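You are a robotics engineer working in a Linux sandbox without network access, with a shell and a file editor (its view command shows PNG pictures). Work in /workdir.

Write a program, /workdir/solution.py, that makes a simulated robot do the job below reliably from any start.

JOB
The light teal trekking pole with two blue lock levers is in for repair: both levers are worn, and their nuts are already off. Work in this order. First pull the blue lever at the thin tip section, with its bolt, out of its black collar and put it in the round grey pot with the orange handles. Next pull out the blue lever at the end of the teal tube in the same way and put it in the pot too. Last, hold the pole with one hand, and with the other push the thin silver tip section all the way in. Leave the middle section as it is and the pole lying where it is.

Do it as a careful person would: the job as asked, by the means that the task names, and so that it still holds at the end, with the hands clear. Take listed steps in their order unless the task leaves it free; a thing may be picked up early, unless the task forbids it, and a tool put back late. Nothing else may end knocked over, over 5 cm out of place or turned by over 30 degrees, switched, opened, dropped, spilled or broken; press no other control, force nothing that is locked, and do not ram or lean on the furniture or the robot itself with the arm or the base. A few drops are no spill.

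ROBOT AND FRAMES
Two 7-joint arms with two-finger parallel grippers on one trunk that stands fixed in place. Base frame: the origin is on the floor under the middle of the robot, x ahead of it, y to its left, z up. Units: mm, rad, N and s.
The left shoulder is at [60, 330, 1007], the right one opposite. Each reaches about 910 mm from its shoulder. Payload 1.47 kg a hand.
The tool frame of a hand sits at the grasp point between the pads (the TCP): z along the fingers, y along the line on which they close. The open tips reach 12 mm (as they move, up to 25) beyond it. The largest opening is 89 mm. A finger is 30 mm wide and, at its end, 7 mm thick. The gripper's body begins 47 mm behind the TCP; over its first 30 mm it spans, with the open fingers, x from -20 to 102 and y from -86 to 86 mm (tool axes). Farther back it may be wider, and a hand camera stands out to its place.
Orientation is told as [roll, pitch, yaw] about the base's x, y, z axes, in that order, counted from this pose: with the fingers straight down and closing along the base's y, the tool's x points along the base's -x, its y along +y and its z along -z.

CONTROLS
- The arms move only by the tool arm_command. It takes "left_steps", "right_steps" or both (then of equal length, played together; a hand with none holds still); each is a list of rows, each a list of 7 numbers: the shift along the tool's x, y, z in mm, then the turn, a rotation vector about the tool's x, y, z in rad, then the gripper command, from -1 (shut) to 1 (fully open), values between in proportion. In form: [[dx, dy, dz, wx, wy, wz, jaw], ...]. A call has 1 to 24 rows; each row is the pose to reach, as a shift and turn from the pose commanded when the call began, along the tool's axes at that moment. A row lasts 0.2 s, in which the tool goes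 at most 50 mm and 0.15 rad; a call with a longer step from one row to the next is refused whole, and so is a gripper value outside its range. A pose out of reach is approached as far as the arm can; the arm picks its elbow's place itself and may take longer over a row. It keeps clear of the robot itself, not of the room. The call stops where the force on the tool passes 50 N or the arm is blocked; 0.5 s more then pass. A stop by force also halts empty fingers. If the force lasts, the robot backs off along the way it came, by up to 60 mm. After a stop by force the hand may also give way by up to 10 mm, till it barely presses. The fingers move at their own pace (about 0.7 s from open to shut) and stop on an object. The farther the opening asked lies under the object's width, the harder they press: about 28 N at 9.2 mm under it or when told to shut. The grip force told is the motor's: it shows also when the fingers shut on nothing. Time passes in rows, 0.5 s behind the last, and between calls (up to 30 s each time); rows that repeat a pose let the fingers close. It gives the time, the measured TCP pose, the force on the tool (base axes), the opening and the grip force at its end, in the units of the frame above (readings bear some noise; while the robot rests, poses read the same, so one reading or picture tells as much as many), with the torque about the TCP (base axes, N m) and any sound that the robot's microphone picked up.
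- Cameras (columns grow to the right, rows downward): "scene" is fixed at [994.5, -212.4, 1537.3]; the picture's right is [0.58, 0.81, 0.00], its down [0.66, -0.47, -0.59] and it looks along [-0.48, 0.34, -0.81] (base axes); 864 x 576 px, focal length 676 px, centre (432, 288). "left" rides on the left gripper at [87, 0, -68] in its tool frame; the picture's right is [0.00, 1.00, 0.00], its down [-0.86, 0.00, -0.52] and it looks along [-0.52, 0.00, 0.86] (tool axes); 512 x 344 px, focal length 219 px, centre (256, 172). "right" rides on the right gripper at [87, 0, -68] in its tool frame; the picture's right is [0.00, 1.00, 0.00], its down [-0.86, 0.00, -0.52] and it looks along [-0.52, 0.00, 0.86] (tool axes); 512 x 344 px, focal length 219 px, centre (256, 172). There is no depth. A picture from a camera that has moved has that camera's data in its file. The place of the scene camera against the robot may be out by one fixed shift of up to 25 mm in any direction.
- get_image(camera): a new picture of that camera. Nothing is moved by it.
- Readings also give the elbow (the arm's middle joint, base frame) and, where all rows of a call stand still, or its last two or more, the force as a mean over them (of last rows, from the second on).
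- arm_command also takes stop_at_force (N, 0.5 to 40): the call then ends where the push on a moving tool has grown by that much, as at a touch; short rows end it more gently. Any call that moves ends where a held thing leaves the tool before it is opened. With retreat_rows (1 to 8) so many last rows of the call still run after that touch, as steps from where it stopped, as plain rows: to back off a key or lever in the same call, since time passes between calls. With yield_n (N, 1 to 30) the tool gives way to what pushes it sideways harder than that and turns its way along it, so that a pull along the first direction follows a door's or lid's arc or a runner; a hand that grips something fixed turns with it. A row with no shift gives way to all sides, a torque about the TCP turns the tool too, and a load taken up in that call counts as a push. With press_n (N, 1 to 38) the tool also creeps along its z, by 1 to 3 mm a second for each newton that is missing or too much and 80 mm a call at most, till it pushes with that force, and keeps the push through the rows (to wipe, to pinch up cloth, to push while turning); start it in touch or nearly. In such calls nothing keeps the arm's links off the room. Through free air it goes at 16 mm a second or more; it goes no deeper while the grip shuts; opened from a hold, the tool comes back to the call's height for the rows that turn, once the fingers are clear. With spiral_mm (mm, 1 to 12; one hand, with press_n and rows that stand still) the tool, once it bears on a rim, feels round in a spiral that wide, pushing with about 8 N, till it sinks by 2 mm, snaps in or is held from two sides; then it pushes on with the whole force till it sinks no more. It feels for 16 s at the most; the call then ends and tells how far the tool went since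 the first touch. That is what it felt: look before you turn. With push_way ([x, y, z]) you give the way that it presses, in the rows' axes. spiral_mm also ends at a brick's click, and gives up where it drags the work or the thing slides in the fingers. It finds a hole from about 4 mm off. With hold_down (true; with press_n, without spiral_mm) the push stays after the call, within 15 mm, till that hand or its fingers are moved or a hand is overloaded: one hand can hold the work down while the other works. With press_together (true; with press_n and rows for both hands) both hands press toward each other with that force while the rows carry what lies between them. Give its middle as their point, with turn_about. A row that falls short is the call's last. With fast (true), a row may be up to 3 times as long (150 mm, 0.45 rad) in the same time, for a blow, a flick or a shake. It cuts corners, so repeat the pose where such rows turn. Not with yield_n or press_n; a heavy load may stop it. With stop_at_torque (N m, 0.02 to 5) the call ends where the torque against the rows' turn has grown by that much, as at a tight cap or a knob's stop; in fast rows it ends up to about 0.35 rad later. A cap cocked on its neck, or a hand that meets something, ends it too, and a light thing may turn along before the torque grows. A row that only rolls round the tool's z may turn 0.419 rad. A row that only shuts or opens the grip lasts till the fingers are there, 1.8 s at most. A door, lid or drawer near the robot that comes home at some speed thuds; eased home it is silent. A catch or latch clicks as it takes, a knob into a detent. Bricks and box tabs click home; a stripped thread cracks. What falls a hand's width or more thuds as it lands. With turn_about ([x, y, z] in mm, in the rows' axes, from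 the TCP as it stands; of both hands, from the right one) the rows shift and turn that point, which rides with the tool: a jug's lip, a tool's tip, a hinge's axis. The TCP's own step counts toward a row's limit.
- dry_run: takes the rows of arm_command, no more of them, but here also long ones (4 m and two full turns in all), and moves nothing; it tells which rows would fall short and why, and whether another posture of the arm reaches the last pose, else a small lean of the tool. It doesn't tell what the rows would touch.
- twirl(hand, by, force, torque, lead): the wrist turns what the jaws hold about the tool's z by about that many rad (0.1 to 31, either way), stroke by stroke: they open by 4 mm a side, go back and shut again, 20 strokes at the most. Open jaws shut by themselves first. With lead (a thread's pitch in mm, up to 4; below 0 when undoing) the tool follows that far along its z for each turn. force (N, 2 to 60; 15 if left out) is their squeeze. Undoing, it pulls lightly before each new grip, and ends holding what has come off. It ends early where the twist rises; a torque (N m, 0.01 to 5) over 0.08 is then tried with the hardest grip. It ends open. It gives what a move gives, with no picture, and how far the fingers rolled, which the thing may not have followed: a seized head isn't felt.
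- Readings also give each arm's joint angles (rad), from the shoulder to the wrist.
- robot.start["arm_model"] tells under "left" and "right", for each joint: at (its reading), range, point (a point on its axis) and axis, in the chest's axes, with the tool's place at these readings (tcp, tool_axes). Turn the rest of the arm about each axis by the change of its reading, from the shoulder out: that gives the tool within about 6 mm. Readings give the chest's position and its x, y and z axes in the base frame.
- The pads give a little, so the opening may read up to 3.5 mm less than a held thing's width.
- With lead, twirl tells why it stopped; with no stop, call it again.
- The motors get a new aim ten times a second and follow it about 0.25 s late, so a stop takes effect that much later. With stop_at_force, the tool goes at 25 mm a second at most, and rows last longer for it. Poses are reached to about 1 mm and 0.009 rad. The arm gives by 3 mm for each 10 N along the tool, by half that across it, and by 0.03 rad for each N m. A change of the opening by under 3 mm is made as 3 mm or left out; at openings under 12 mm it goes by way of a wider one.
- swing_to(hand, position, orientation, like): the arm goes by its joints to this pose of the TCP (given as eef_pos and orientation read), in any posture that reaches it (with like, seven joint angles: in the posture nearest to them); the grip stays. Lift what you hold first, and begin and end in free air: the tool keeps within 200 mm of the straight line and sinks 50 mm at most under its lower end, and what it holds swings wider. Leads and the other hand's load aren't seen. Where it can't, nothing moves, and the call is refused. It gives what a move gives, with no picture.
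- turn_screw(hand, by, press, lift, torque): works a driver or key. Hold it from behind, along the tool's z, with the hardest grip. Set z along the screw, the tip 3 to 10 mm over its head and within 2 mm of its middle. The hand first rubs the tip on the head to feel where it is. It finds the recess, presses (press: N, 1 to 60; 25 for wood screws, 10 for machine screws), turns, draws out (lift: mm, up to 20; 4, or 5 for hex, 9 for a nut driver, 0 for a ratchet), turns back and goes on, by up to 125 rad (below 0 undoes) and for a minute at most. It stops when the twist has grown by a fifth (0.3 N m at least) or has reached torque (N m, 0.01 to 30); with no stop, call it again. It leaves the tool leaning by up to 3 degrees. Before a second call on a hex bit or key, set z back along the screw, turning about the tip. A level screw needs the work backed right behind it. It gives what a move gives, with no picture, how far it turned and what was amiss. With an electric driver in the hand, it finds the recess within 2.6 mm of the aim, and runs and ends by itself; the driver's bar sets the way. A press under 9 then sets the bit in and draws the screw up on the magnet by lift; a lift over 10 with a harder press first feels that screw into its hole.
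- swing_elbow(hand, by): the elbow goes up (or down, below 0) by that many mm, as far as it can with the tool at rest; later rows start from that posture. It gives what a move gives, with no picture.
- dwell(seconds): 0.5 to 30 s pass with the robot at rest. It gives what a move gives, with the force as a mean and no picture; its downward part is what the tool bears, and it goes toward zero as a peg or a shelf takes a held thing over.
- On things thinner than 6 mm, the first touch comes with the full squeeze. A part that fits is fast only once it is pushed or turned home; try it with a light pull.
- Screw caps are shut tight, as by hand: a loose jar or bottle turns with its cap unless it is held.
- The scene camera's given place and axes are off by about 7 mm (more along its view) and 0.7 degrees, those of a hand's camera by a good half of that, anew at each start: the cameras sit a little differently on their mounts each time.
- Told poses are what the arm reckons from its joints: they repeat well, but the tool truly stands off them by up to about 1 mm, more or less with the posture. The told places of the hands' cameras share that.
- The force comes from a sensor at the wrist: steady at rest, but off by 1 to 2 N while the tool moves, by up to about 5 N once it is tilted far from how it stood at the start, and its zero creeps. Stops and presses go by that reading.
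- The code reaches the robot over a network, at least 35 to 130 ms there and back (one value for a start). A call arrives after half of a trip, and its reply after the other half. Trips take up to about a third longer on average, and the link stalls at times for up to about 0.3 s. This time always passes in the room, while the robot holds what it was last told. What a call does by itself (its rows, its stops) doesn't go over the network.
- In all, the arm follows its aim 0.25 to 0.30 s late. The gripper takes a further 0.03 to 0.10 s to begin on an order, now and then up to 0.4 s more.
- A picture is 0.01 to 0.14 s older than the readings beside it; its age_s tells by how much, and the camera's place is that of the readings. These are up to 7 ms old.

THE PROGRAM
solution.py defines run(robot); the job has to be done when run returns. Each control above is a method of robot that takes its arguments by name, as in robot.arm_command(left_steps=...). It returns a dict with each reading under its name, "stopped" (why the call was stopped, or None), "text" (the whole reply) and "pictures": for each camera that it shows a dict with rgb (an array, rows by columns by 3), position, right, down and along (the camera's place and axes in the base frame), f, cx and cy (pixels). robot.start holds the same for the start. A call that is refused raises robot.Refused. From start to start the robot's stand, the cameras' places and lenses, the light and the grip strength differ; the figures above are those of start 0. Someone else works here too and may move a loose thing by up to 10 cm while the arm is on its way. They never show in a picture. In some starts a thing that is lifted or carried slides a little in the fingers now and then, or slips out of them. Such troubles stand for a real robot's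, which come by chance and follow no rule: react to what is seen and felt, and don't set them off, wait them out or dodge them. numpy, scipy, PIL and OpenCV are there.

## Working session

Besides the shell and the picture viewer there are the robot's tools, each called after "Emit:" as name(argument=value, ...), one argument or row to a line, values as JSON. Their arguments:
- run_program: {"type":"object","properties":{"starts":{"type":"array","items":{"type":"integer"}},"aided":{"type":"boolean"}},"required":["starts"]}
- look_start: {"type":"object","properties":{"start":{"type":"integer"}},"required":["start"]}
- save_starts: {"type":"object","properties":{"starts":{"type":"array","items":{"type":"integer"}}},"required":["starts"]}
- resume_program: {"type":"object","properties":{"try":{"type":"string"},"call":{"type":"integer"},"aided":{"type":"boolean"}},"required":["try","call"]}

Start 0 reads:
time_s: 0.0
left_eef_pos: [424.2, 185.1, 1063.2]
left_orientation: [0.0, 0.0, 0.0]
left_ft_force: [0.0, 0.0, 0.0]
left_torque: [0.0, 0.0, 0.0]
left_width: 88.8
left_finger_force: 0.2
left_joint angles: [0.677, -0.307, -0.255, 2.066, -0.077, 1.374, -2.691]
left_elbow: [37.0, 364.8, 1302.1]
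right_eef_pos: [374.2, -115.4, 1067.3]
right_orientation: [0.0, 0.0, 0.0]
right_ft_force: [0.0, 0.0, 0.0]
right_torque: [0.0, 0.0, 0.0]
right_width: 88.8
right_finger_force: 0.1
right_joint angles: [0.829, -0.342, -0.192, 2.091, -0.065, 1.386, -2.482]
right_elbow: [33.9, -373.1, 1300.0]
chest position: [-0.0, 0.3, 1007.0]
chest axes: [[1.0, -0.0002, 0.0], [0.0002, 1.0, 0.0], [0.0, 0.0, 1.0]]
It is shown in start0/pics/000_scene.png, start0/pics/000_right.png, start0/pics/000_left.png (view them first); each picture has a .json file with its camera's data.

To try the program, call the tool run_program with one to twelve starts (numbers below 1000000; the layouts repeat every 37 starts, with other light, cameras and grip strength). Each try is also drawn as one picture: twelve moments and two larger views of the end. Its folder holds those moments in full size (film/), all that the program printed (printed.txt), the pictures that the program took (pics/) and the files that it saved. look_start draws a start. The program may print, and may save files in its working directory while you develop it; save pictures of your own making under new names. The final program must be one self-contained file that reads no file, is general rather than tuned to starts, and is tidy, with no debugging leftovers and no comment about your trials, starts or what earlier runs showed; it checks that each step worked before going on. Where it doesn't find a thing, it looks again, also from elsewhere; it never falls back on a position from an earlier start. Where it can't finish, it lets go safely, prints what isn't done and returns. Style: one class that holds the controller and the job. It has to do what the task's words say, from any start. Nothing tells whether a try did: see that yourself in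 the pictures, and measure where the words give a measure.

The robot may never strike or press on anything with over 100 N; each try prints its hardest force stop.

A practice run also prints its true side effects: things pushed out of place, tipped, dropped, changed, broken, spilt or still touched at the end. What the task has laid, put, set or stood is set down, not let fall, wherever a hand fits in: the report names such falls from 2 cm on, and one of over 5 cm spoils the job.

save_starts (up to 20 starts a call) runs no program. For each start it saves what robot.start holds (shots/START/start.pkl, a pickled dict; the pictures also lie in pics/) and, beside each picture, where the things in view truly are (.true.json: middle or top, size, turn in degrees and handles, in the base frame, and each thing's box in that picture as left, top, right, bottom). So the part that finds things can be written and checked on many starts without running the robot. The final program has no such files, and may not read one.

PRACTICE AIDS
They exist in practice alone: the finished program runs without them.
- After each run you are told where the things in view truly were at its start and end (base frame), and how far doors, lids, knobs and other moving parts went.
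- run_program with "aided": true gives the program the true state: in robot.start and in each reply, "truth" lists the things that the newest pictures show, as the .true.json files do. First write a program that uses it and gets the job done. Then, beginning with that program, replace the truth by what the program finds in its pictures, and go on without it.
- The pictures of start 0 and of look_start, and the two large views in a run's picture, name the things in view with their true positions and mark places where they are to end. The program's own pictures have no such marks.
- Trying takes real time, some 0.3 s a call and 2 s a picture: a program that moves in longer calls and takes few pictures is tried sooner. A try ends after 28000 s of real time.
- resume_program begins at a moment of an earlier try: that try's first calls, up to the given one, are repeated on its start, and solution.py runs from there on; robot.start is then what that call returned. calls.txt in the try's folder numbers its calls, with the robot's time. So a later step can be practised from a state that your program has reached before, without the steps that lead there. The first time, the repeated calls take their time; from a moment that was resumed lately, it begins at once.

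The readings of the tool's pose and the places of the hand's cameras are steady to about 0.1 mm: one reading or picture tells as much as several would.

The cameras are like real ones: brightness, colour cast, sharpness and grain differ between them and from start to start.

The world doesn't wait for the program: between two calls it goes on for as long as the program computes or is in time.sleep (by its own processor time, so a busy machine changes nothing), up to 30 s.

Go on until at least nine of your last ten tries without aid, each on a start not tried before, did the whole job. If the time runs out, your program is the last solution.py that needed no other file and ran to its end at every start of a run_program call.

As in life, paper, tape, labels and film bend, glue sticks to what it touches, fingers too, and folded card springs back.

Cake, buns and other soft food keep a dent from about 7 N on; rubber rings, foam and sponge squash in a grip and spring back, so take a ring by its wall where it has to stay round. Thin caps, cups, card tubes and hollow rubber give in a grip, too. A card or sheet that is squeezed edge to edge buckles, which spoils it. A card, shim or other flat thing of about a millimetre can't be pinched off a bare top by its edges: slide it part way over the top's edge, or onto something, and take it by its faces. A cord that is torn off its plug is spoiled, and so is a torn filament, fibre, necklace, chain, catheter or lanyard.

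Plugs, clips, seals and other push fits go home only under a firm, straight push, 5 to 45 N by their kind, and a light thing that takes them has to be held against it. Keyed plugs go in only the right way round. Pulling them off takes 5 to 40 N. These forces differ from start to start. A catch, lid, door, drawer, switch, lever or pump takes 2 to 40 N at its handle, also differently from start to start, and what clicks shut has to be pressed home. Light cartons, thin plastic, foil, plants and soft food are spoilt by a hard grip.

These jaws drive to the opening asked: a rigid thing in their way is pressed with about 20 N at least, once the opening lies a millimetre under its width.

```bash
cd /workdir; ls -laR . | head -50; cat start0/pics/*.json; nproc; free -g; python3 -c "import numpy, scipy, cv2, PIL; print(numpy.__version__, scipy.__version__, cv2.__version__, PIL.__version__)"
```

```text
.:
total 16
drwxr-xr-x  4 agent agent 4096 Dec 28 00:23 .
drwxr-xr-x 22 root  root  4096 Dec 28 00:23 ..
drwxr-xr-x  2 agent agent 4096 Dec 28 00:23 pics
drwxr-xr-x  3 agent agent 4096 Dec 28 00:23 start0

./pics:
total 8
drwxr-xr-x 2 agent agent 4096 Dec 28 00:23 .
drwxr-xr-x 4 agent agent 4096 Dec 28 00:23 ..

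./start0:
total 12
drwxr-xr-x 3 agent agent 4096 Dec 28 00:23 .
drwxr-xr-x 4 agent agent 4096 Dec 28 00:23 ..
drwxr-xr-x 2 agent agent 4096 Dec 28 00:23 pics

./start0/pics:
total 1272
drwxr-xr-x 2 agent agent   4096 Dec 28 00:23 .
drwxr-xr-x 3 agent agent   4096 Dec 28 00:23 ..
-rw-r--r-- 1 agent agent    193 Jan  1  1970 000_left.json
-rw-r--r-- 1 agent agent 277947 Jan  1  1970 000_left.png
-rw-r--r-- 1 agent agent    193 Jan  1  1970 000_right.json
-rw-r--r-- 1 agent agent 248943 Jan  1  1970 000_right.png
-rw-r--r-- 1 agent agent    194 Jan  1  1970 000_scene.json
-rw-r--r-- 1 agent agent 753502 Jan  1  1970 000_scene.png
{"position": [337.3, 185.5, 1131.5], "right": [-0.0008, 1.0, 0.0003], "down": [0.8563, 0.0005, 0.5164], "along": [0.5164, 0.0007, -0.8563], "f": 218.7, "cx": 256.0, "cy": 172.0, "age_s": 0.033}{"position": [287.8, -115.5, 1135.4], "right": [0.0005, 1.0, 0.0009], "down": [0.8558, -0.0009, 0.5173], "along": [0.5173, 0.0006, -0.8558], "f": 218.7, "cx": 256.0, "cy": 172.0, "age_s": 0.04}{"position": [994.5, -212.4, 1537.3], "right": [0.5825, 0.8128, 0.0], "down": [0.6563, -0.4703, -0.59], "along": [-0.4795, 0.3436, -0.8074], "f": 676.2, "cx": 432.0, "cy": 288.0, "age_s": 0.029}2
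               total        used        free      shared  buff/cache   available
Mem:               3           0           3           0           0           3
Swap:              0           0           0
2.3.5 1.16.1 4.12.0 12.3.0
```

View /workdir/start0/pics/000_scene.png

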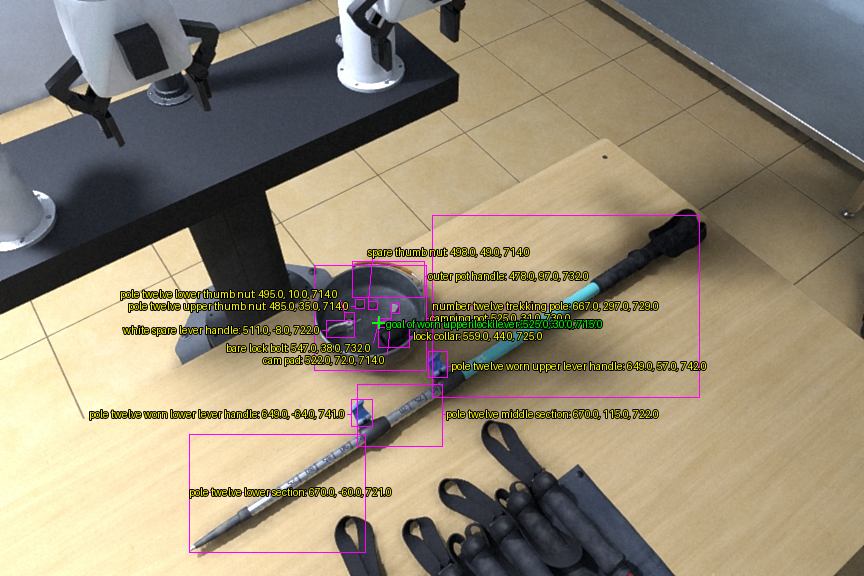

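View /workdir/start0/pics/000_right.png

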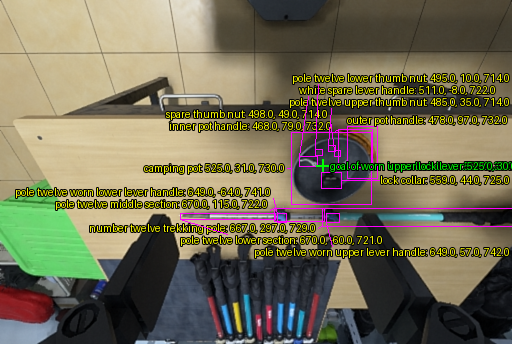

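View /workdir/start0/pics/000_left.png

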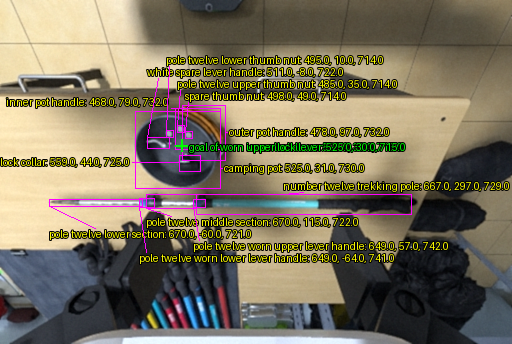

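Emit:
save_starts(
  starts=[0,1,2,3,4,5,6,7,8,9,10,11,12,13,14,15,16,17,18,19],
)

```text
shots/0: start.pkl, pics/000_scene.true.json, pics/000_right.true.json, pics/000_left.true.json
shots/1: start.pkl, pics/000_scene.true.json, pics/000_right.true.json, pics/000_left.true.json
shots/2: start.pkl, pics/000_scene.true.json, pics/000_right.true.json, pics/000_left.true.json
shots/3: start.pkl, pics/000_scene.true.json, pics/000_right.true.json, pics/000_left.true.json
shots/4: start.pkl, pics/000_scene.true.json, pics/000_right.true.json, pics/000_left.true.json
shots/5: start.pkl, pics/000_scene.true.json, pics/000_right.true.json, pics/000_left.true.json
shots/6: start.pkl, pics/000_scene.true.json, pics/000_right.true.json, pics/000_left.true.json
shots/7: start.pkl, pics/000_scene.true.json, pics/000_right.true.json, pics/000_left.true.json
shots/8: start.pkl, pics/000_scene.true.json, pics/000_right.true.json, pics/000_left.true.json
shots/9: start.pkl, pics/000_scene.true.json, pics/000_right.true.json, pics/000_left.true.json
shots/10: start.pkl, pics/000_scene.true.json, pics/000_right.true.json, pics/000_left.true.json
shots/11: start.pkl, pics/000_scene.true.json, pics/000_right.true.json, pics/000_left.true.json
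shots/12: start.pkl, pics/000_scene.true.json, pics/000_right.true.json, pics/000_left.true.json
shots/13: start.pkl, pics/000_scene.true.json, pics/000_right.true.json, pics/000_left.true.json
shots/14: start.pkl, pics/000_scene.true.json, pics/000_right.true.json, pics/000_left.true.json
shots/15: start.pkl, pics/000_scene.true.json, pics/000_right.true.json, pics/000_left.true.json
shots/16: start.pkl, pics/000_scene.true.json, pics/000_right.true.json, pics/000_left.true.json
shots/17: start.pkl, pics/000_scene.true.json, pics/000_right.true.json, pics/000_left.true.json
shots/18: start.pkl, pics/000_scene.true.json, pics/000_right.true.json, pics/000_left.true.json
shots/19: start.pkl, pics/000_scene.true.json, pics/000_right.true.json, pics/000_left.true.json
```

```bash
cd /workdir; ls -R shots/0; cat shots/0/pics/000_scene.true.json; echo; python3 -c "
import pickle
d=pickle.load(open('shots/0/start.pkl','rb'))
for k,v in d.items():
    if k=='pictures':
        for c,p in v.items(): print(c,{a:(b if a!='rgb' else b.shape) for a,b in p.items()})
    else: print(k,repr(v))
"
```

```text
shots/0:
pics
start.pkl

shots/0/pics:
000_left.json
000_left.png
000_left.true.json
000_right.json
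000_right.png
000_right.true.json
000_scene.json
000_scene.png
000_scene.true.json
{"time_s": 0.0, "things": [{"name": "pole twelve middle section", "centre": [670.0, 115.0, 722.0], "handles": [[670.0, -45.0, 721.0]], "moves": "slides", "axis": [0.0, -1.0, 0.0], "now": 80.0, "shut_open": [0.0, 340.0], "box": [357, 384, 442, 446]}, {"name": "camping pot", "centre": [525.0, 31.0, 730.0], "size": [156.0, 153.0, 44.0], "yaw": -90.0, "tilt": 0, "foot_top_z": [708.0, 752.0], "box": [314, 265, 426, 370]}, {"name": "number twelve trekking pole", "centre": [667.0, 297.0, 729.0], "size": [504.0, 39.0, 44.0], "yaw": -90.0, "tilt": 0, "foot_top_z": [706.0, 752.0], "box": [432, 215, 699, 397]}, {"name": "pole twelve lower section", "centre": [670.0, -60.0, 721.0], "handles": [[670.0, -270.0, 720.0]], "moves": "slides", "axis": [0.0, -1.0, 0.0], "now": 150.0, "shut_open": [0.0, 330.0], "box": [189, 434, 365, 552]}, {"name": "outer pot handle", "centre": [478.0, 97.0, 732.0], "handles": [[437.0, 56.0, 733.0]], "moves": "turns", "axis": [0.0, 0.0, -1.0], "pivot": [538.0, 111.0, 708.0], "now": 0.0, "shut_open": [0.0, 115.0], "box": [352, 261, 424, 297]}, {"name": "inner pot handle", "centre": [468.0, 79.0, 732.0], "handles": [[443.0, 41.0, 733.0]], "moves": "turns", "axis": [0.0, 0.0, -1.0], "pivot": [512.0, 111.0, 708.0], "now": 0.0, "shut_open": [0.0, 115.0]}, {"name": "bare lock bolt", "centre": [547.0, 38.0, 732.0], "size": [20.0, 4.0, 14.0], "yaw": -90.0, "tilt": 1, "foot_top_z": [725.0, 739.0], "box": [377, 318, 390, 327]}, {"name": "cam pad", "centre": [522.0, 72.0, 714.0], "size": [16.0, 11.0, 4.0], "yaw": -48.0, "tilt": 0, "foot_top_z": [712.0, 716.0], "box": [391, 303, 399, 313]}, {"name": "spare thumb nut", "centre": [498.0, 49.0, 714.0], "size": [13.0, 12.0, 5.0], "yaw": -68.0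, "tilt": 0, "foot_top_z": [712.0, 717.0], "handles": [[498.0, 49.0, 714.0]], "box": [368, 301, 377, 309]}, {"name": "pole twelve upper thumb nut", "centre": [485.0, 35.0, 714.0], "size": [13.0, 12.0, 5.0], "yaw": -90.0, "tilt": 0, "foot_top_z": [712.0, 717.0], "handles": [[485.0, 35.0, 714.0]], "box": [355, 299, 364, 308]}, {"name": "white spare lever handle", "centre": [511.0, -8.0, 722.0], "handles": [[506.0, -30.0, 722.0]], "moves": "turns", "axis": [0.0, -0.01, -1.0], "pivot": [515.0, 0.0, 722.0], "now": 110.0, "shut_open": [0.0, 110.0], "box": [326, 320, 354, 337]}, {"name": "lock collar", "centre": [559.0, 44.0, 725.0], "size": [38.0, 36.0, 26.0], "yaw": -90.0, "tilt": 1, "foot_top_z": [712.0, 739.0], "box": [378, 321, 409, 347]}, {"name": "pole twelve lower thumb nut", "centre": [495.0, 10.0, 714.0], "size": [13.0, 12.0, 5.0], "yaw": -90.0, "tilt": 0, "foot_top_z": [712.0, 717.0], "handles": [[495.0, 10.0, 714.0]], "box": [344, 312, 354, 320]}, {"name": "pole twelve worn upper lever handle", "centre": [649.0, 57.0, 742.0], "handles": [[644.0, 60.0, 764.0]], "moves": "turns", "axis": [0.0, -1.0, 0.0], "pivot": [653.0, 58.0, 734.0], "now": 110.0, "shut_open": [0.0, 110.0], "box": [428, 351, 447, 377]}, {"name": "pole twelve worn lower lever handle", "centre": [649.0, -64.0, 741.0], "handles": [[644.0, -61.0, 763.0]], "moves": "turns", "axis": [0.0, -1.0, 0.0], "pivot": [653.0, -63.0, 734.0], "now": 110.0, "shut_open": [0.0, 110.0], "box": [351, 399, 372, 426]}]}
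stopped None
text 'time_s: 0.0\nleft_eef_pos: [424.2, 185.1, 1063.2]\nleft_orientation: [0.0, 0.0, 0.0]\nleft_ft_force: [0.0, 0.0, 0.0]\nleft_torque: [0.0, 0.0, 0.0]\nleft_width: 88.8\nleft_finger_force: 0.2\nleft_joint angles: [0.677, -0.307, -0.255, 2.066, -0.077, 1.374, -2.691]\nleft_elbow: [37.0, 364.8, 1302.1]\nright_eef_pos: [374.2, -115.4, 1067.3]\nright_orientation: [0.0, 0.0, 0.0]\nright_ft_force: [0.0, 0.0, 0.0]\nright_torque: [0.0, 0.0, 0.0]\nright_width: 88.8\nright_finger_force: 0.1\nright_joint angles: [0.829, -0.342, -0.192, 2.091, -0.065, 1.386, -2.482]\nright_elbow: [33.9, -373.1, 1300.0]\nchest position: [-0.0, 0.3, 1007.0]\nchest axes: [[1.0, -0.0002, 0.0], [0.0002, 1.0, 0.0], [0.0, 0.0, 1.0]]'
time_s 0.0
left_eef_pos [424.2, 185.1, 1063.2]
left_orientation [0.0, 0.0, 0.0]
left_ft_force [0.0, 0.0, 0.0]
left_torque [0.0, 0.0, 0.0]
left_width 88.8
left_finger_force 0.2
left_joint angles [0.677, -0.307, -0.255, 2.066, -0.077, 1.374, -2.691]
left_elbow [37.0, 364.8, 1302.1]
right_eef_pos [374.2, -115.4, 1067.3]
right_orientation [0.0, 0.0, 0.0]
right_ft_force [0.0, 0.0, 0.0]
right_torque [0.0, 0.0, 0.0]
right_width 88.8
right_finger_force 0.1
right_joint angles [0.829, -0.342, -0.192, 2.091, -0.065, 1.386, -2.482]
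right_elbow [33.9, -373.1, 1300.0]
chest position [-0.0, 0.3, 1007.0]
chest axes [[1.0, -0.0002, 0.0], [0.0002, 1.0, 0.0], [0.0, 0.0, 1.0]]
scene {'position': array([ 994.5, -212.4, 1537.3]), 'right': array([0.5825, 0.8128, 0.    ]), 'down': array([ 0.6563, -0.4703, -0.59  ]), 'along': array([-0.4795,  0.3436, -0.8074]), 'f': 676.2, 'cx': 432.0, 'cy': 288.0, 'age_s': 0.029, 'rgb': (576, 864, 3)}
right {'position': array([ 287.8, -115.5, 1135.4]), 'right': array([5.e-04, 1.e+00, 9.e-04]), 'down': array([ 0.8558, -0.0009,  0.5173]), 'along': array([ 5.173e-01,  6.000e-04, -8.558e-01]), 'f': 218.7, 'cx': 256.0, 'cy': 172.0, 'age_s': 0.04, 'rgb': (344, 512, 3)}
left {'position': array([ 337.3,  185.5, 1131.5]), 'right': array([-8.e-04,  1.e+00,  3.e-04]), 'down': array([8.563e-01, 5.000e-04, 5.164e-01]), 'along': array([ 5.164e-01,  7.000e-04, -8.563e-01]), 'f': 218.7, 'cx': 256.0, 'cy': 172.0, 'age_s': 0.033, 'rgb': (344, 512, 3)}
arm_model {'left': {'at': [0.67701, -0.30683, -0.25412, 2.06717, -0.07714, 1.37305, -2.69147], 'range': [[-3.05433, 3.05433], [-2.02458, 2.05949], [-3.05433, 3.05433], [-0.05236, 3.15905], [-3.05433, 3.05433], [-1.65806, 3.10669], [-3.05433, 3.05433]], 'point': [[60.0, 330.0, 0.0], [60.0, 330.0, 0.0], [-9.0, 385.4, 279.3], [37.1, 365.4, 294.7], [355.8, 218.3, 302.9], [355.8, 218.3, 302.9], [424.2, 185.2, 205.9]], 'axis': [[0.0, 0.0, -1.0], [0.6264, 0.7795, 0.0], [0.2354, -0.1892, -0.9533], [0.4194, 0.9046, -0.0759], [-0.883, 0.426, 0.197], [0.4344, 0.9007, -0.0003], [0.0006, 0.0001, 1.0]], 'slides': [False, False, False, False, False, False, False], 'tcp': [424.1, 185.2, 56.1], 'tool_axes': [[-1.0, -0.0007, 0.0006], [-0.0007, 1.0, -0.0001], [-0.0006, -0.0001, -1.0]]}, 'right': {'at': [0.82868, -0.34139, -0.19129, 2.09056, -0.06493, 1.38649, -2.48116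], 'range': [[-3.05433, 3.05433], [-2.02458, 2.05949], [-3.05433, 3.05433], [-0.05236, 3.15905], [-3.05433, 3.05433], [-1.65806, 3.10669], [-3.05433, 3.05433]], 'point': [[60.0, -330.0, 0.0], [60.0, -330.0, 0.0], [-6.3, -402.3, 276.1], [33.9, -373.3, 293.3], [314.2, -162.1, 306.8], [314.2, -162.1, 306.8], [374.3, -115.5, 209.9]], 'axis': [[0.0, 0.0, 1.0], [-0.737, 0.6759, 0.0], [-0.2263, -0.2468, 0.9423], [-0.6024, 0.7956, 0.0637], [0.7767, 0.6028, -0.1827], [-0.6131, 0.79, -0.0002], [0.0006, 0.0002, -1.0]], 'slides': [False, False, False, False, False, False, False], 'tcp': [374.3, -115.5, 60.1], 'tool_axes': [[-1.0, 0.0005, -0.0006], [0.0005, 1.0, 0.0002], [0.0006, 0.0002, -1.0]]}}
```

View /workdir/shots/0/pics/000_scene.png

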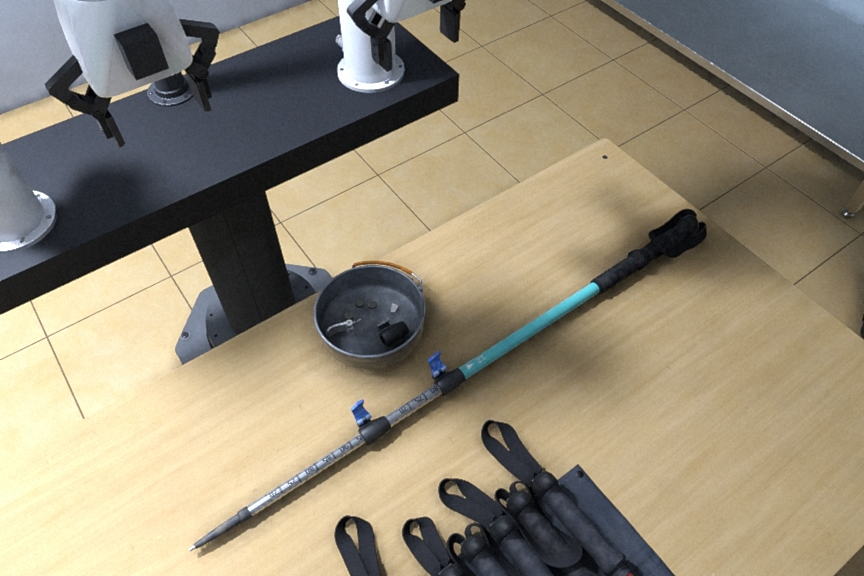

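Emit:
save_starts(
  starts=[20,21,22,23,24,25,26,27,28,29,30,31,32,33,34,35,36],
)

```text
shots/20: start.pkl, pics/000_scene.true.json, pics/000_right.true.json, pics/000_left.true.json
shots/21: start.pkl, pics/000_scene.true.json, pics/000_right.true.json, pics/000_left.true.json
shots/22: start.pkl, pics/000_scene.true.json, pics/000_right.true.json, pics/000_left.true.json
shots/23: start.pkl, pics/000_scene.true.json, pics/000_right.true.json, pics/000_left.true.json
shots/24: start.pkl, pics/000_scene.true.json, pics/000_right.true.json, pics/000_left.true.json
shots/25: start.pkl, pics/000_scene.true.json, pics/000_right.true.json, pics/000_left.true.json
shots/26: start.pkl, pics/000_scene.true.json, pics/000_right.true.json, pics/000_left.true.json
shots/27: start.pkl, pics/000_scene.true.json, pics/000_right.true.json, pics/000_left.true.json
shots/28: start.pkl, pics/000_scene.true.json, pics/000_right.true.json, pics/000_left.true.json
shots/29: start.pkl, pics/000_scene.true.json, pics/000_right.true.json, pics/000_left.true.json
shots/30: start.pkl, pics/000_scene.true.json, pics/000_right.true.json, pics/000_left.true.json
shots/31: start.pkl, pics/000_scene.true.json, pics/000_right.true.json, pics/000_left.true.json
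shots/32: start.pkl, pics/000_scene.true.json, pics/000_right.true.json, pics/000_left.true.json
shots/33: start.pkl, pics/000_scene.true.json, pics/000_right.true.json, pics/000_left.true.json
shots/34: start.pkl, pics/000_scene.true.json, pics/000_right.true.json, pics/000_left.true.json
shots/35: start.pkl, pics/000_scene.true.json, pics/000_right.true.json, pics/000_left.true.json
shots/36: start.pkl, pics/000_scene.true.json, pics/000_right.true.json, pics/000_left.true.json
```

```bash
cd /workdir; mkdir -p dev; cat > dev/mont.py <<'E'
from PIL import Image, ImageDraw
import sys
def mont(files, out, cols, scale=1.0, labels=None):
    ims=[Image.open(f).convert('RGB') for f in files]
    w=int(ims[0].width*scale); h=int(ims[0].height*scale)
    rows=(len(ims)+cols-1)//cols
    M=Image.new('RGB',(w*cols,h*rows))
    for i,im in enumerate(ims):
        im=im.resize((w,h),Image.LANCZOS)
        ImageDraw.Draw(im).text((5,5),labels[i] if labels else files[i],fill=(255,0,255))
        M.paste(im,((i%cols)*w,(i//cols)*h))
    M.save(out)
if __name__=='__main__':
    mont(sys.argv[4:],sys.argv[1],int(sys.argv[2]),float(sys.argv[3]))
E
python3 dev/mont.py dev/m1.png 3 0.7 $(for i in 1 2 3 4 5 6 7 8 9; do echo shots/$i/pics/000_scene.png; done)
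python3 dev/mont.py dev/m2.png 3 0.7 $(for i in 10 11 12 13 14 15 16 17 18; do echo shots/$i/pics/000_scene.png; done)
python3 - <<'E'
import json,pickle,os
for s in range(37):
    if not os.path.exists(f'shots/{s}'): continue
    T={}
    for c in ['scene','left','right']:
        for t in json.load(open(f'shots/{s}/pics/000_{c}.true.json'))['things']: T[t['name']]=t
    d=pickle.load(open(f'shots/{s}/start.pkl','rb'))
    g=lambda n,k: T.get(n,{}).get(k)
    print(s,'pot',g('camping pot','centre'),g('camping pot','foot_top_z'),'pole',g('number twelve trekking pole','centre'),g('number twelve trekking pole','yaw'),'mid',g('pole twelve middle section','now'),'low',g('pole twelve lower section','now'),g('pole twelve lower section','axis'),'LL',g('pole twelve worn lower lever handle','pivot'),g('pole twelve worn lower lever handle','now'),'UL',g('pole twelve worn upper lever handle','pivot'),g('pole twelve worn upper lever handle','now'))
E
```

```text
0 pot [525.0, 31.0, 730.0] [708.0, 752.0] pole [667.0, 297.0, 729.0] -90.0 mid 80.0 low 150.0 [0.0, -1.0, 0.0] LL [653.0, -63.0, 734.0] 110.0 UL [653.0, 58.0, 734.0] 110.0
1 pot [525.0, -68.0, 730.0] [708.0, 752.0] pole [667.0, 198.0, 729.0] -90.0 mid 80.0 low 150.0 [0.0, -1.0, 0.0] LL [653.0, -163.0, 734.0] 110.0 UL None None
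2 pot [575.0, -19.0, 730.0] [708.0, 752.0] pole [717.0, 247.0, 729.0] -90.0 mid 80.0 low 150.0 [0.0, -1.0, 0.0] LL [703.0, -113.0, 734.0] 110.0 UL [703.0, 8.0, 734.0] 110.0
3 pot [475.0, -19.0, 730.0] [708.0, 752.0] pole [617.0, 247.0, 729.0] -90.0 mid 80.0 low 150.0 [0.0, -1.0, 0.0] LL [603.0, -113.0, 734.0] 110.0 UL [603.0, 8.0, 734.0] 110.0
4 pot [525.0, -19.0, 730.0] [708.0, 752.0] pole [667.0, 247.0, 729.0] -90.0 mid 80.0 low 150.0 [0.0, -1.0, 0.0] LL [653.0, -113.0, 734.0] 110.0 UL [653.0, 8.0, 734.0] 110.0
5 pot [525.0, 31.0, 730.0] [708.0, 752.0] pole [667.0, 297.0, 729.0] -90.0 mid 80.0 low 150.0 [0.0, -1.0, 0.0] LL [653.0, -63.0, 734.0] 110.0 UL None None
6 pot [525.0, -69.0, 730.0] [708.0, 752.0] pole [667.0, 197.0, 729.0] -90.0 mid 80.0 low 150.0 [0.0, -1.0, 0.0] LL [653.0, -163.0, 734.0] 110.0 UL [653.0, -42.0, 734.0] 110.0
7 pot [575.0, -19.0, 730.0] [708.0, 752.0] pole [717.0, 247.0, 729.0] -90.0 mid 80.0 low 150.0 [0.0, -1.0, 0.0] LL [703.0, -113.0, 734.0] 110.0 UL [703.0, 8.0, 734.0] 110.0
8 pot [475.0, -19.0, 730.0] [708.0, 752.0] pole [617.0, 247.0, 729.0] -90.0 mid 80.0 low 150.0 [0.0, -1.0, 0.0] LL [603.0, -113.0, 734.0] 110.0 UL [603.0, 8.0, 734.0] 110.0
9 pot [525.0, -19.0, 730.0] [708.0, 752.0] pole [667.0, 247.0, 729.0] -90.0 mid 80.0 low 150.0 [0.0, -1.0, 0.0] LL [653.0, -113.0, 734.0] 110.0 UL [653.0, 8.0, 734.0] 110.0
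10 pot [525.0, 32.0, 730.0] [708.0, 752.0] pole [667.0, 298.0, 729.0] -90.0 mid 80.0 low 150.0 [0.0, -1.0, 0.0] LL [653.0, -63.0, 734.0] 110.0 UL None None
11 pot [525.0, -69.0, 730.0] [708.0, 752.0] pole [667.0, 197.0, 729.0] -90.0 mid 80.0 low 150.0 [0.0, -1.0, 0.0] LL [653.0, -163.0, 734.0] 110.0 UL [653.0, -42.0, 734.0] 110.0
12 pot [575.0, -19.0, 730.0] [708.0, 752.0] pole [717.0, 247.0, 729.0] -90.0 mid 80.0 low 150.0 [0.0, -1.0, 0.0] LL None None UL [703.0, 8.0, 734.0] 110.0
13 pot [475.0, -19.0, 730.0] [708.0, 752.0] pole [617.0, 247.0, 729.0] -90.0 mid 80.0 low 150.0 [0.0, -1.0, 0.0] LL [603.0, -113.0, 734.0] 110.0 UL [603.0, 8.0, 734.0] 110.0
14 pot [525.0, -19.0, 730.0] [708.0, 752.0] pole [667.0, 247.0, 729.0] -90.0 mid 80.0 low 150.0 [0.0, -1.0, 0.0] LL [653.0, -113.0, 734.0] 110.0 UL [653.0, 8.0, 734.0] 110.0
15 pot [525.0, 31.0, 730.0] [708.0, 752.0] pole [667.0, 297.0, 729.0] -90.0 mid 80.0 low 150.0 [0.0, -1.0, 0.0] LL [653.0, -63.0, 734.0] 110.0 UL [653.0, 58.0, 734.0] 110.0
16 pot [525.0, -69.0, 730.0] [708.0, 752.0] pole [667.0, 197.0, 729.0] -90.0 mid 80.0 low 150.0 [0.0, -1.0, 0.0] LL [653.0, -163.0, 734.0] 110.0 UL [653.0, -42.0, 734.0] 110.0
17 pot [575.0, -19.0, 730.0] [708.0, 752.0] pole [717.0, 247.0, 729.0] -90.0 mid 80.0 low 150.0 [0.0, -1.0, 0.0] LL [703.0, -113.0, 734.0] 110.0 UL [703.0, 8.0, 734.0] 110.0
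18 pot [475.0, -19.0, 730.0] [708.0, 752.0] pole [617.0, 247.0, 729.0] -90.0 mid 80.0 low 150.0 [0.0, -1.0, 0.0] LL [603.0, -113.0, 734.0] 110.0 UL [603.0, 8.0, 734.0] 110.0
19 pot [525.0, -19.0, 730.0] [708.0, 752.0] pole [667.0, 247.0, 729.0] -90.0 mid 80.0 low 150.0 [0.0, -1.0, 0.0] LL [653.0, -113.0, 734.0] 110.0 UL [653.0, 8.0, 734.0] 110.0
20 pot [525.0, 32.0, 730.0] [708.0, 752.0] pole [667.0, 298.0, 729.0] -90.0 mid 80.0 low 150.0 [0.0, -1.0, 0.0] LL [653.0, -63.0, 734.0] 110.0 UL [653.0, 58.0, 734.0] 110.0
21 pot [525.0, -69.0, 730.0] [708.0, 752.0] pole [667.0, 197.0, 729.0] -90.0 mid 80.0 low 150.0 [0.0, -1.0, 0.0] LL [653.0, -163.0, 734.0] 110.0 UL [653.0, -42.0, 734.0] 110.0
22 pot [575.0, -19.0, 730.0] [708.0, 752.0] pole [717.0, 247.0, 729.0] -90.0 mid 80.0 low 150.0 [0.0, -1.0, 0.0] LL [703.0, -113.0, 734.0] 110.0 UL None None
23 pot [475.0, -19.0, 730.0] [708.0, 752.0] pole [617.0, 247.0, 729.0] -90.0 mid 80.0 low 150.0 [0.0, -1.0, 0.0] LL [603.0, -113.0, 734.0] 110.0 UL [603.0, 8.0, 734.0] 110.0
24 pot [525.0, -19.0, 730.0] [708.0, 752.0] pole [667.0, 247.0, 729.0] -90.0 mid 80.0 low 150.0 [0.0, -1.0, 0.0] LL [653.0, -113.0, 734.0] 110.0 UL [653.0, 8.0, 734.0] 110.0
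25 pot [525.0, -69.0, 730.0] [708.0, 752.0] pole [667.0, 197.0, 729.0] -90.0 mid 80.0 low 150.0 [0.0, -1.0, 0.0] LL [653.0, -163.0, 734.0] 110.0 UL [653.0, -42.0, 734.0] 110.0
26 pot [575.0, -19.0, 730.0] [708.0, 752.0] pole [717.0, 247.0, 729.0] -90.0 mid 80.0 low 150.0 [0.0, -1.0, 0.0] LL [703.0, -113.0, 734.0] 110.0 UL [703.0, 8.0, 734.0] 110.0
27 pot [475.0, -19.0, 730.0] [708.0, 752.0] pole [617.0, 247.0, 729.0] -90.0 mid 80.0 low 150.0 [0.0, -1.0, 0.0] LL [603.0, -113.0, 734.0] 110.0 UL [603.0, 8.0, 734.0] 110.0
28 pot [525.0, -19.0, 730.0] [708.0, 752.0] pole [667.0, 247.0, 729.0] -90.0 mid 80.0 low 150.0 [0.0, -1.0, 0.0] LL [653.0, -113.0, 734.0] 110.0 UL [653.0, 8.0, 734.0] 110.0
29 pot [475.0, -19.0, 730.0] [708.0, 752.0] pole [617.0, 247.0, 729.0] -90.0 mid 80.0 low 150.0 [0.0, -1.0, 0.0] LL [603.0, -113.0, 734.0] 110.0 UL [603.0, 8.0, 734.0] 110.0
30 pot [525.0, -19.0, 730.0] [708.0, 752.0] pole [667.0, 247.0, 729.0] -90.0 mid 80.0 low 150.0 [0.0, -1.0, 0.0] LL [653.0, -113.0, 734.0] 110.0 UL [653.0, 8.0, 734.0] 110.0
31 pot [525.0, -19.0, 730.0] [708.0, 752.0] pole [667.0, 247.0, 729.0] -90.0 mid 80.0 low 150.0 [0.0, -1.0, 0.0] LL [653.0, -113.0, 734.0] 110.0 UL [653.0, 8.0, 734.0] 110.0
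32 pot [525.0, -19.0, 730.0] [708.0, 752.0] pole [667.0, 247.0, 729.0] -90.0 mid 80.0 low 150.0 [0.0, -1.0, 0.0] LL [653.0, -113.0, 734.0] 110.0 UL [653.0, 8.0, 734.0] 110.0
33 pot [525.0, -19.0, 730.0] [708.0, 752.0] pole [667.0, 247.0, 729.0] -90.0 mid 80.0 low 150.0 [0.0, -1.0, 0.0] LL [653.0, -113.0, 734.0] 110.0 UL [653.0, 8.0, 734.0] 110.0
34 pot [525.0, -19.0, 730.0] [708.0, 752.0] pole [667.0, 247.0, 729.0] -90.0 mid 80.0 low 150.0 [0.0, -1.0, 0.0] LL [653.0, -113.0, 734.0] 110.0 UL None None
35 pot [525.0, -19.0, 730.0] [708.0, 752.0] pole [667.0, 247.0, 729.0] -90.0 mid 80.0 low 150.0 [0.0, -1.0, 0.0] LL [653.0, -113.0, 734.0] 110.0 UL [653.0, 8.0, 734.0] 110.0
36 pot [525.0, -19.0, 730.0] [708.0, 752.0] pole [667.0, 247.0, 729.0] -90.0 mid 80.0 low 150.0 [0.0, -1.0, 0.0] LL [653.0, -113.0, 734.0] 110.0 UL [653.0, 8.0, 734.0] 110.0
```

View /workdir/dev/m1.png

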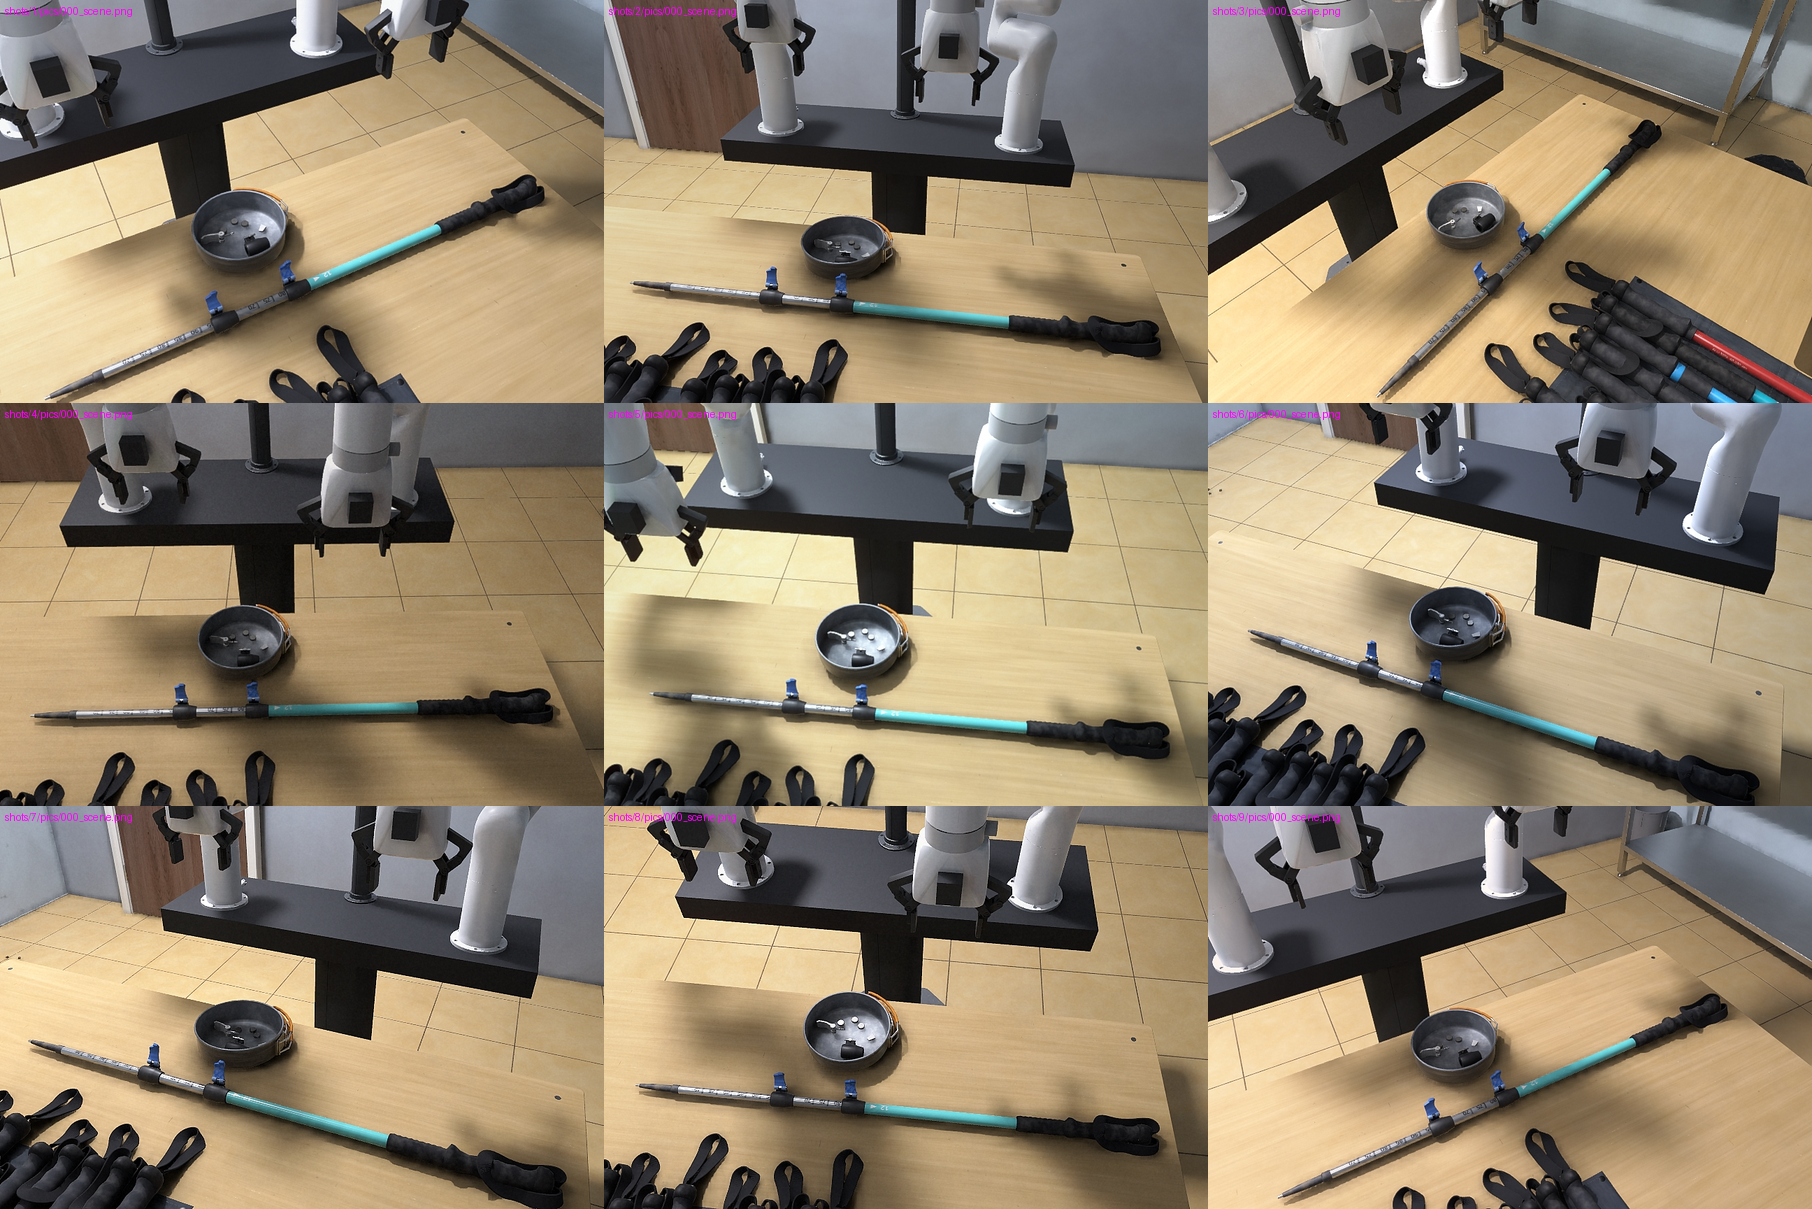

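```bash
cd /workdir; python3 - <<'E'
import json,pickle,os
import numpy as np
np.set_printoptions(precision=2,suppress=True,linewidth=200)
for s in range(37):
    d=pickle.load(open(f'shots/{s}/start.pkl','rb'))
    p=d['pictures']
    print(s,d['left_eef_pos'],d['right_eef_pos'],d['left_orientation'],d['chest position'],p['scene']['position'],p['scene']['along'],p['scene']['f'],p['left']['f'],p['right']['f'])
E
```

```text
0 [424.2, 185.1, 1063.2] [374.2, -115.4, 1067.3] [0.0, 0.0, 0.0] [-0.0, 0.3, 1007.0] [ 994.5 -212.4 1537.3] [-0.48  0.34 -0.81] 676.2 218.7 218.7
1 [549.2, 221.1, 991.4] [447.6, -266.7, 973.0] [0.0, -0.002, 0.002] [0.1, -0.2, 1006.9] [1123.5 -271.4 1441.2] [-0.62  0.33 -0.71] 791.3 218.7 218.7
2 [436.8, 152.7, 993.6] [427.6, -177.4, 1026.5] [0.0, 0.0, 0.0] [0.0, 0.0, 1007.2] [1326.   194.9 1312.1] [-0.85 -0.12 -0.51] 723.3 218.7 218.7
3 [420.5, 193.4, 1035.3] [434.7, -159.3, 1018.8] [0.0, 0.0, 0.0] [-0.0, 0.1, 1006.9] [ 936.6 -443.6 1396.4] [-0.46  0.55 -0.7 ] 646.9 218.7 218.7
4 [531.5, 171.1, 963.4] [438.6, -147.7, 1002.5] [0.0, 0.0, 0.0] [0.2, 0.1, 1007.1] [1161.8   76.4 1484.7] [-0.71  0.01 -0.71] 760.6 218.7 218.7
5 [464.4, 263.3, 992.3] [567.0, -250.2, 962.4] [-0.002, 0.002, 0.002] [0.0, -0.1, 1006.9] [1138.8  192.7 1505.6] [-0.68 -0.07 -0.73] 763.7 218.7 218.7
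6 [433.8, 160.6, 996.3] [424.7, -183.0, 1023.0] [0.0, 0.0, -0.002] [0.2, -0.1, 1007.2] [1159.2  285.2 1435.5] [-0.69 -0.27 -0.67] 791.3 218.7 218.7
7 [483.4, 227.7, 1007.3] [436.5, -153.5, 989.6] [-0.003, -0.002, -0.002] [-0.1, -0.1, 1006.9] [1283.6  378.4 1304.2] [-0.78 -0.32 -0.54] 779.9 218.7 218.7
8 [441.2, 141.0, 987.6] [419.1, -194.6, 1033.2] [0.0, 0.0, 0.0] [-0.0, 0.0, 1007.0] [1034.2  147.6 1552.9] [-0.62 -0.07 -0.78] 779.1 218.7 218.7
9 [411.1, 212.4, 1049.8] [438.5, -148.6, 1051.1] [0.0, 0.002, 0.0] [0.1, 0.1, 1007.1] [1133.3 -232.4 1426.3] [-0.65  0.35 -0.67] 720.3 218.7 218.7
10 [428.5, 175.2, 1010.3] [446.1, -122.0, 1040.7] [0.0, 0.0, 0.0] [0.1, 0.1, 1007.1] [1279.2  -16.4 1306.3] [-0.84  0.16 -0.52] 745.2 218.7 218.7
11 [462.1, 170.0, 983.9] [416.2, -202.4, 1022.4] [0.0, 0.0, 0.0] [0.1, 0.0, 1007.0] [1231.4  169.9 1387.4] [-0.79 -0.15 -0.6 ] 750.0 218.7 218.7
12 [618.1, 247.1, 968.8] [410.1, -214.8, 1026.0] [0.0, -0.002, -0.002] [-0.1, 0.1, 1006.8] [ 979.5 -547.8 1310.9] [-0.48  0.62 -0.63] 697.8 218.7 218.7
13 [421.9, 189.8, 1006.9] [433.5, -163.5, 1071.8] [0.0, 0.0, 0.0] [0.1, 0.1, 1007.1] [1010.7 -178.2 1536.2] [-0.52  0.28 -0.81] 791.3 218.7 218.7
14 [431.9, 166.6, 1060.9] [478.7, -239.5, 993.7] [0.0, 0.0, 0.0] [0.2, 0.0, 1007.1] [ 977.1 -392.9 1460.9] [-0.48  0.47 -0.74] 630.2 218.7 218.7
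15 [399.2, 233.9, 1040.7] [447.8, -116.4, 1041.4] [0.0, 0.0, 0.0] [0.0, -0.0, 1007.0] [1084.  -286.3 1402.2] [-0.59  0.45 -0.67] 677.2 218.7 218.7
16 [380.7, 92.1, 1066.7] [424.5, -183.7, 1042.8] [0.0, 0.0, 0.0] [0.0, 0.1, 1006.9] [1145.1   42.2 1508.3] [-0.71 -0.01 -0.7 ] 762.4 218.7 218.7
17 [578.3, 182.1, 970.7] [439.5, -145.2, 1000.0] [0.0, 0.0, 0.0] [-0.1, 0.0, 1007.0] [1218.4  218.2 1459.4] [-0.72 -0.15 -0.68] 766.2 218.7 218.7
18 [449.3, 207.0, 1045.7] [441.4, -139.6, 1007.7] [0.0, 0.0, 0.0] [-0.2, -0.1, 1007.3] [1135.7  398.7 1369.4] [-0.71 -0.34 -0.62] 791.3 218.7 218.7
19 [437.7, 149.1, 1067.7] [606.4, -220.2, 976.0] [0.0, 0.002, 0.0] [0.2, -0.0, 1007.0] [1242.5  163.1 1398.7] [-0.81 -0.09 -0.59] 747.8 218.7 218.7
20 [481.0, 231.5, 971.3] [442.5, -135.8, 1045.0] [0.002, 0.002, -0.001] [0.0, -0.1, 1007.0] [ 693.3 -564.1 1358. ] [-0.19  0.71 -0.68] 626.6 218.7 218.7
21 [450.9, 105.3, 1019.6] [518.9, -319.8, 986.0] [0.0, 0.0, 0.0] [0.1, 0.2, 1006.8] [1123.2  310.1 1462.3] [-0.63 -0.3  -0.72] 791.3 218.7 218.7
22 [411.7, 211.2, 1065.3] [424.7, -184.0, 1071.7] [0.0, 0.0, 0.0] [0.1, -0.1, 1007.0] [ 951.6 -565.7 1327.8] [-0.45  0.66 -0.6 ] 599.4 218.7 218.7
23 [423.5, 187.3, 1044.5] [473.8, -207.1, 975.6] [0.002, 0.002, -0.002] [0.2, 0.1, 1006.9] [ 930.3 -310.3 1510.3] [-0.44  0.4  -0.8 ] 657.2 218.7 218.7
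24 [433.7, 162.2, 1030.3] [437.8, -150.0, 1029.8] [0.0, 0.0, -0.002] [-0.0, -0.0, 1007.0] [1196.4  253.8 1422.8] [-0.74 -0.19 -0.64] 767.8 218.7 218.7
25 [487.3, 218.8, 1002.1] [477.3, -263.5, 980.8] [-0.002, -0.001, 0.0] [0.1, 0.2, 1007.1] [1095.7 -279.7 1464.2] [-0.58  0.33 -0.74] 778.5 218.7 218.7
26 [409.5, 215.4, 1025.7] [457.3, -187.7, 991.7] [0.0, 0.0, 0.0] [0.1, -0.2, 1007.0] [1542.7 -117.8 1590.8] [-0.79  0.17 -0.59] 791.3 218.7 218.7
27 [486.3, 219.8, 968.3] [438.8, -147.4, 1005.2] [0.0, 0.0, 0.0] [-0.0, -0.1, 1007.3] [1245.3   11.2 1299. ] [-0.85  0.08 -0.52] 730.1 218.7 218.7
28 [425.5, 181.0, 1039.1] [371.6, -123.5, 1071.7] [0.0, 0.0, -0.001] [0.1, -0.1, 1006.7] [1533.3    3.2 1582. ] [-0.82  0.07 -0.57] 791.3 218.7 218.7
29 [424.1, 184.8, 1038.7] [475.8, -182.8, 964.0] [0.0, 0.0, 0.0] [-0.0, -0.1, 1007.0] [ 979.2  311.9 1560.6] [-0.52 -0.25 -0.82] 767.6 218.7 218.7
30 [412.5, 210.3, 1019.2] [428.7, -174.1, 1034.5] [0.0, 0.002, 0.002] [-0.1, 0.1, 1007.1] [1029.9  249.5 1577.6] [-0.55 -0.19 -0.81] 785.6 218.7 218.7
31 [427.5, 175.5, 1017.7] [567.6, -208.0, 968.8] [-0.002, 0.0, -0.003] [0.1, -0.1, 1007.1] [1063.2  626.7 1314.1] [-0.55 -0.58 -0.6 ] 701.4 218.7 218.7
32 [497.1, 195.4, 993.9] [419.6, -194.3, 1067.1] [0.0, 0.0, -0.002] [-0.1, -0.1, 1007.0] [1204.3  140.4 1449. ] [-0.77 -0.06 -0.63] 754.6 218.7 218.7
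33 [427.8, 176.6, 1066.3] [418.1, -198.0, 1057.7] [0.0, 0.0, 0.0] [0.1, 0.2, 1007.0] [1189.4  161.5 1463.6] [-0.75 -0.09 -0.65] 760.2 218.7 218.7
34 [581.9, 321.2, 1002.7] [430.7, -170.3, 1041.5] [0.002, 0.0, 0.002] [0.1, 0.1, 1007.0] [1230.6   -5.7 1396.2] [-0.78  0.1  -0.61] 751.1 218.7 218.7
35 [425.7, 181.4, 1046.1] [427.2, -177.3, 1005.5] [-0.002, 0.0, 0.0] [0.1, 0.1, 1007.2] [ 743.2 -568.7 1403.1] [-0.24  0.66 -0.72] 593.6 218.7 218.7
36 [431.2, 167.8, 1072.7] [551.3, -233.8, 993.3] [0.0, 0.0, -0.002] [0.1, 0.0, 1007.0] [ 986.2 -493.5 1358.1] [-0.48  0.61 -0.63] 620.3 218.7 218.7
```

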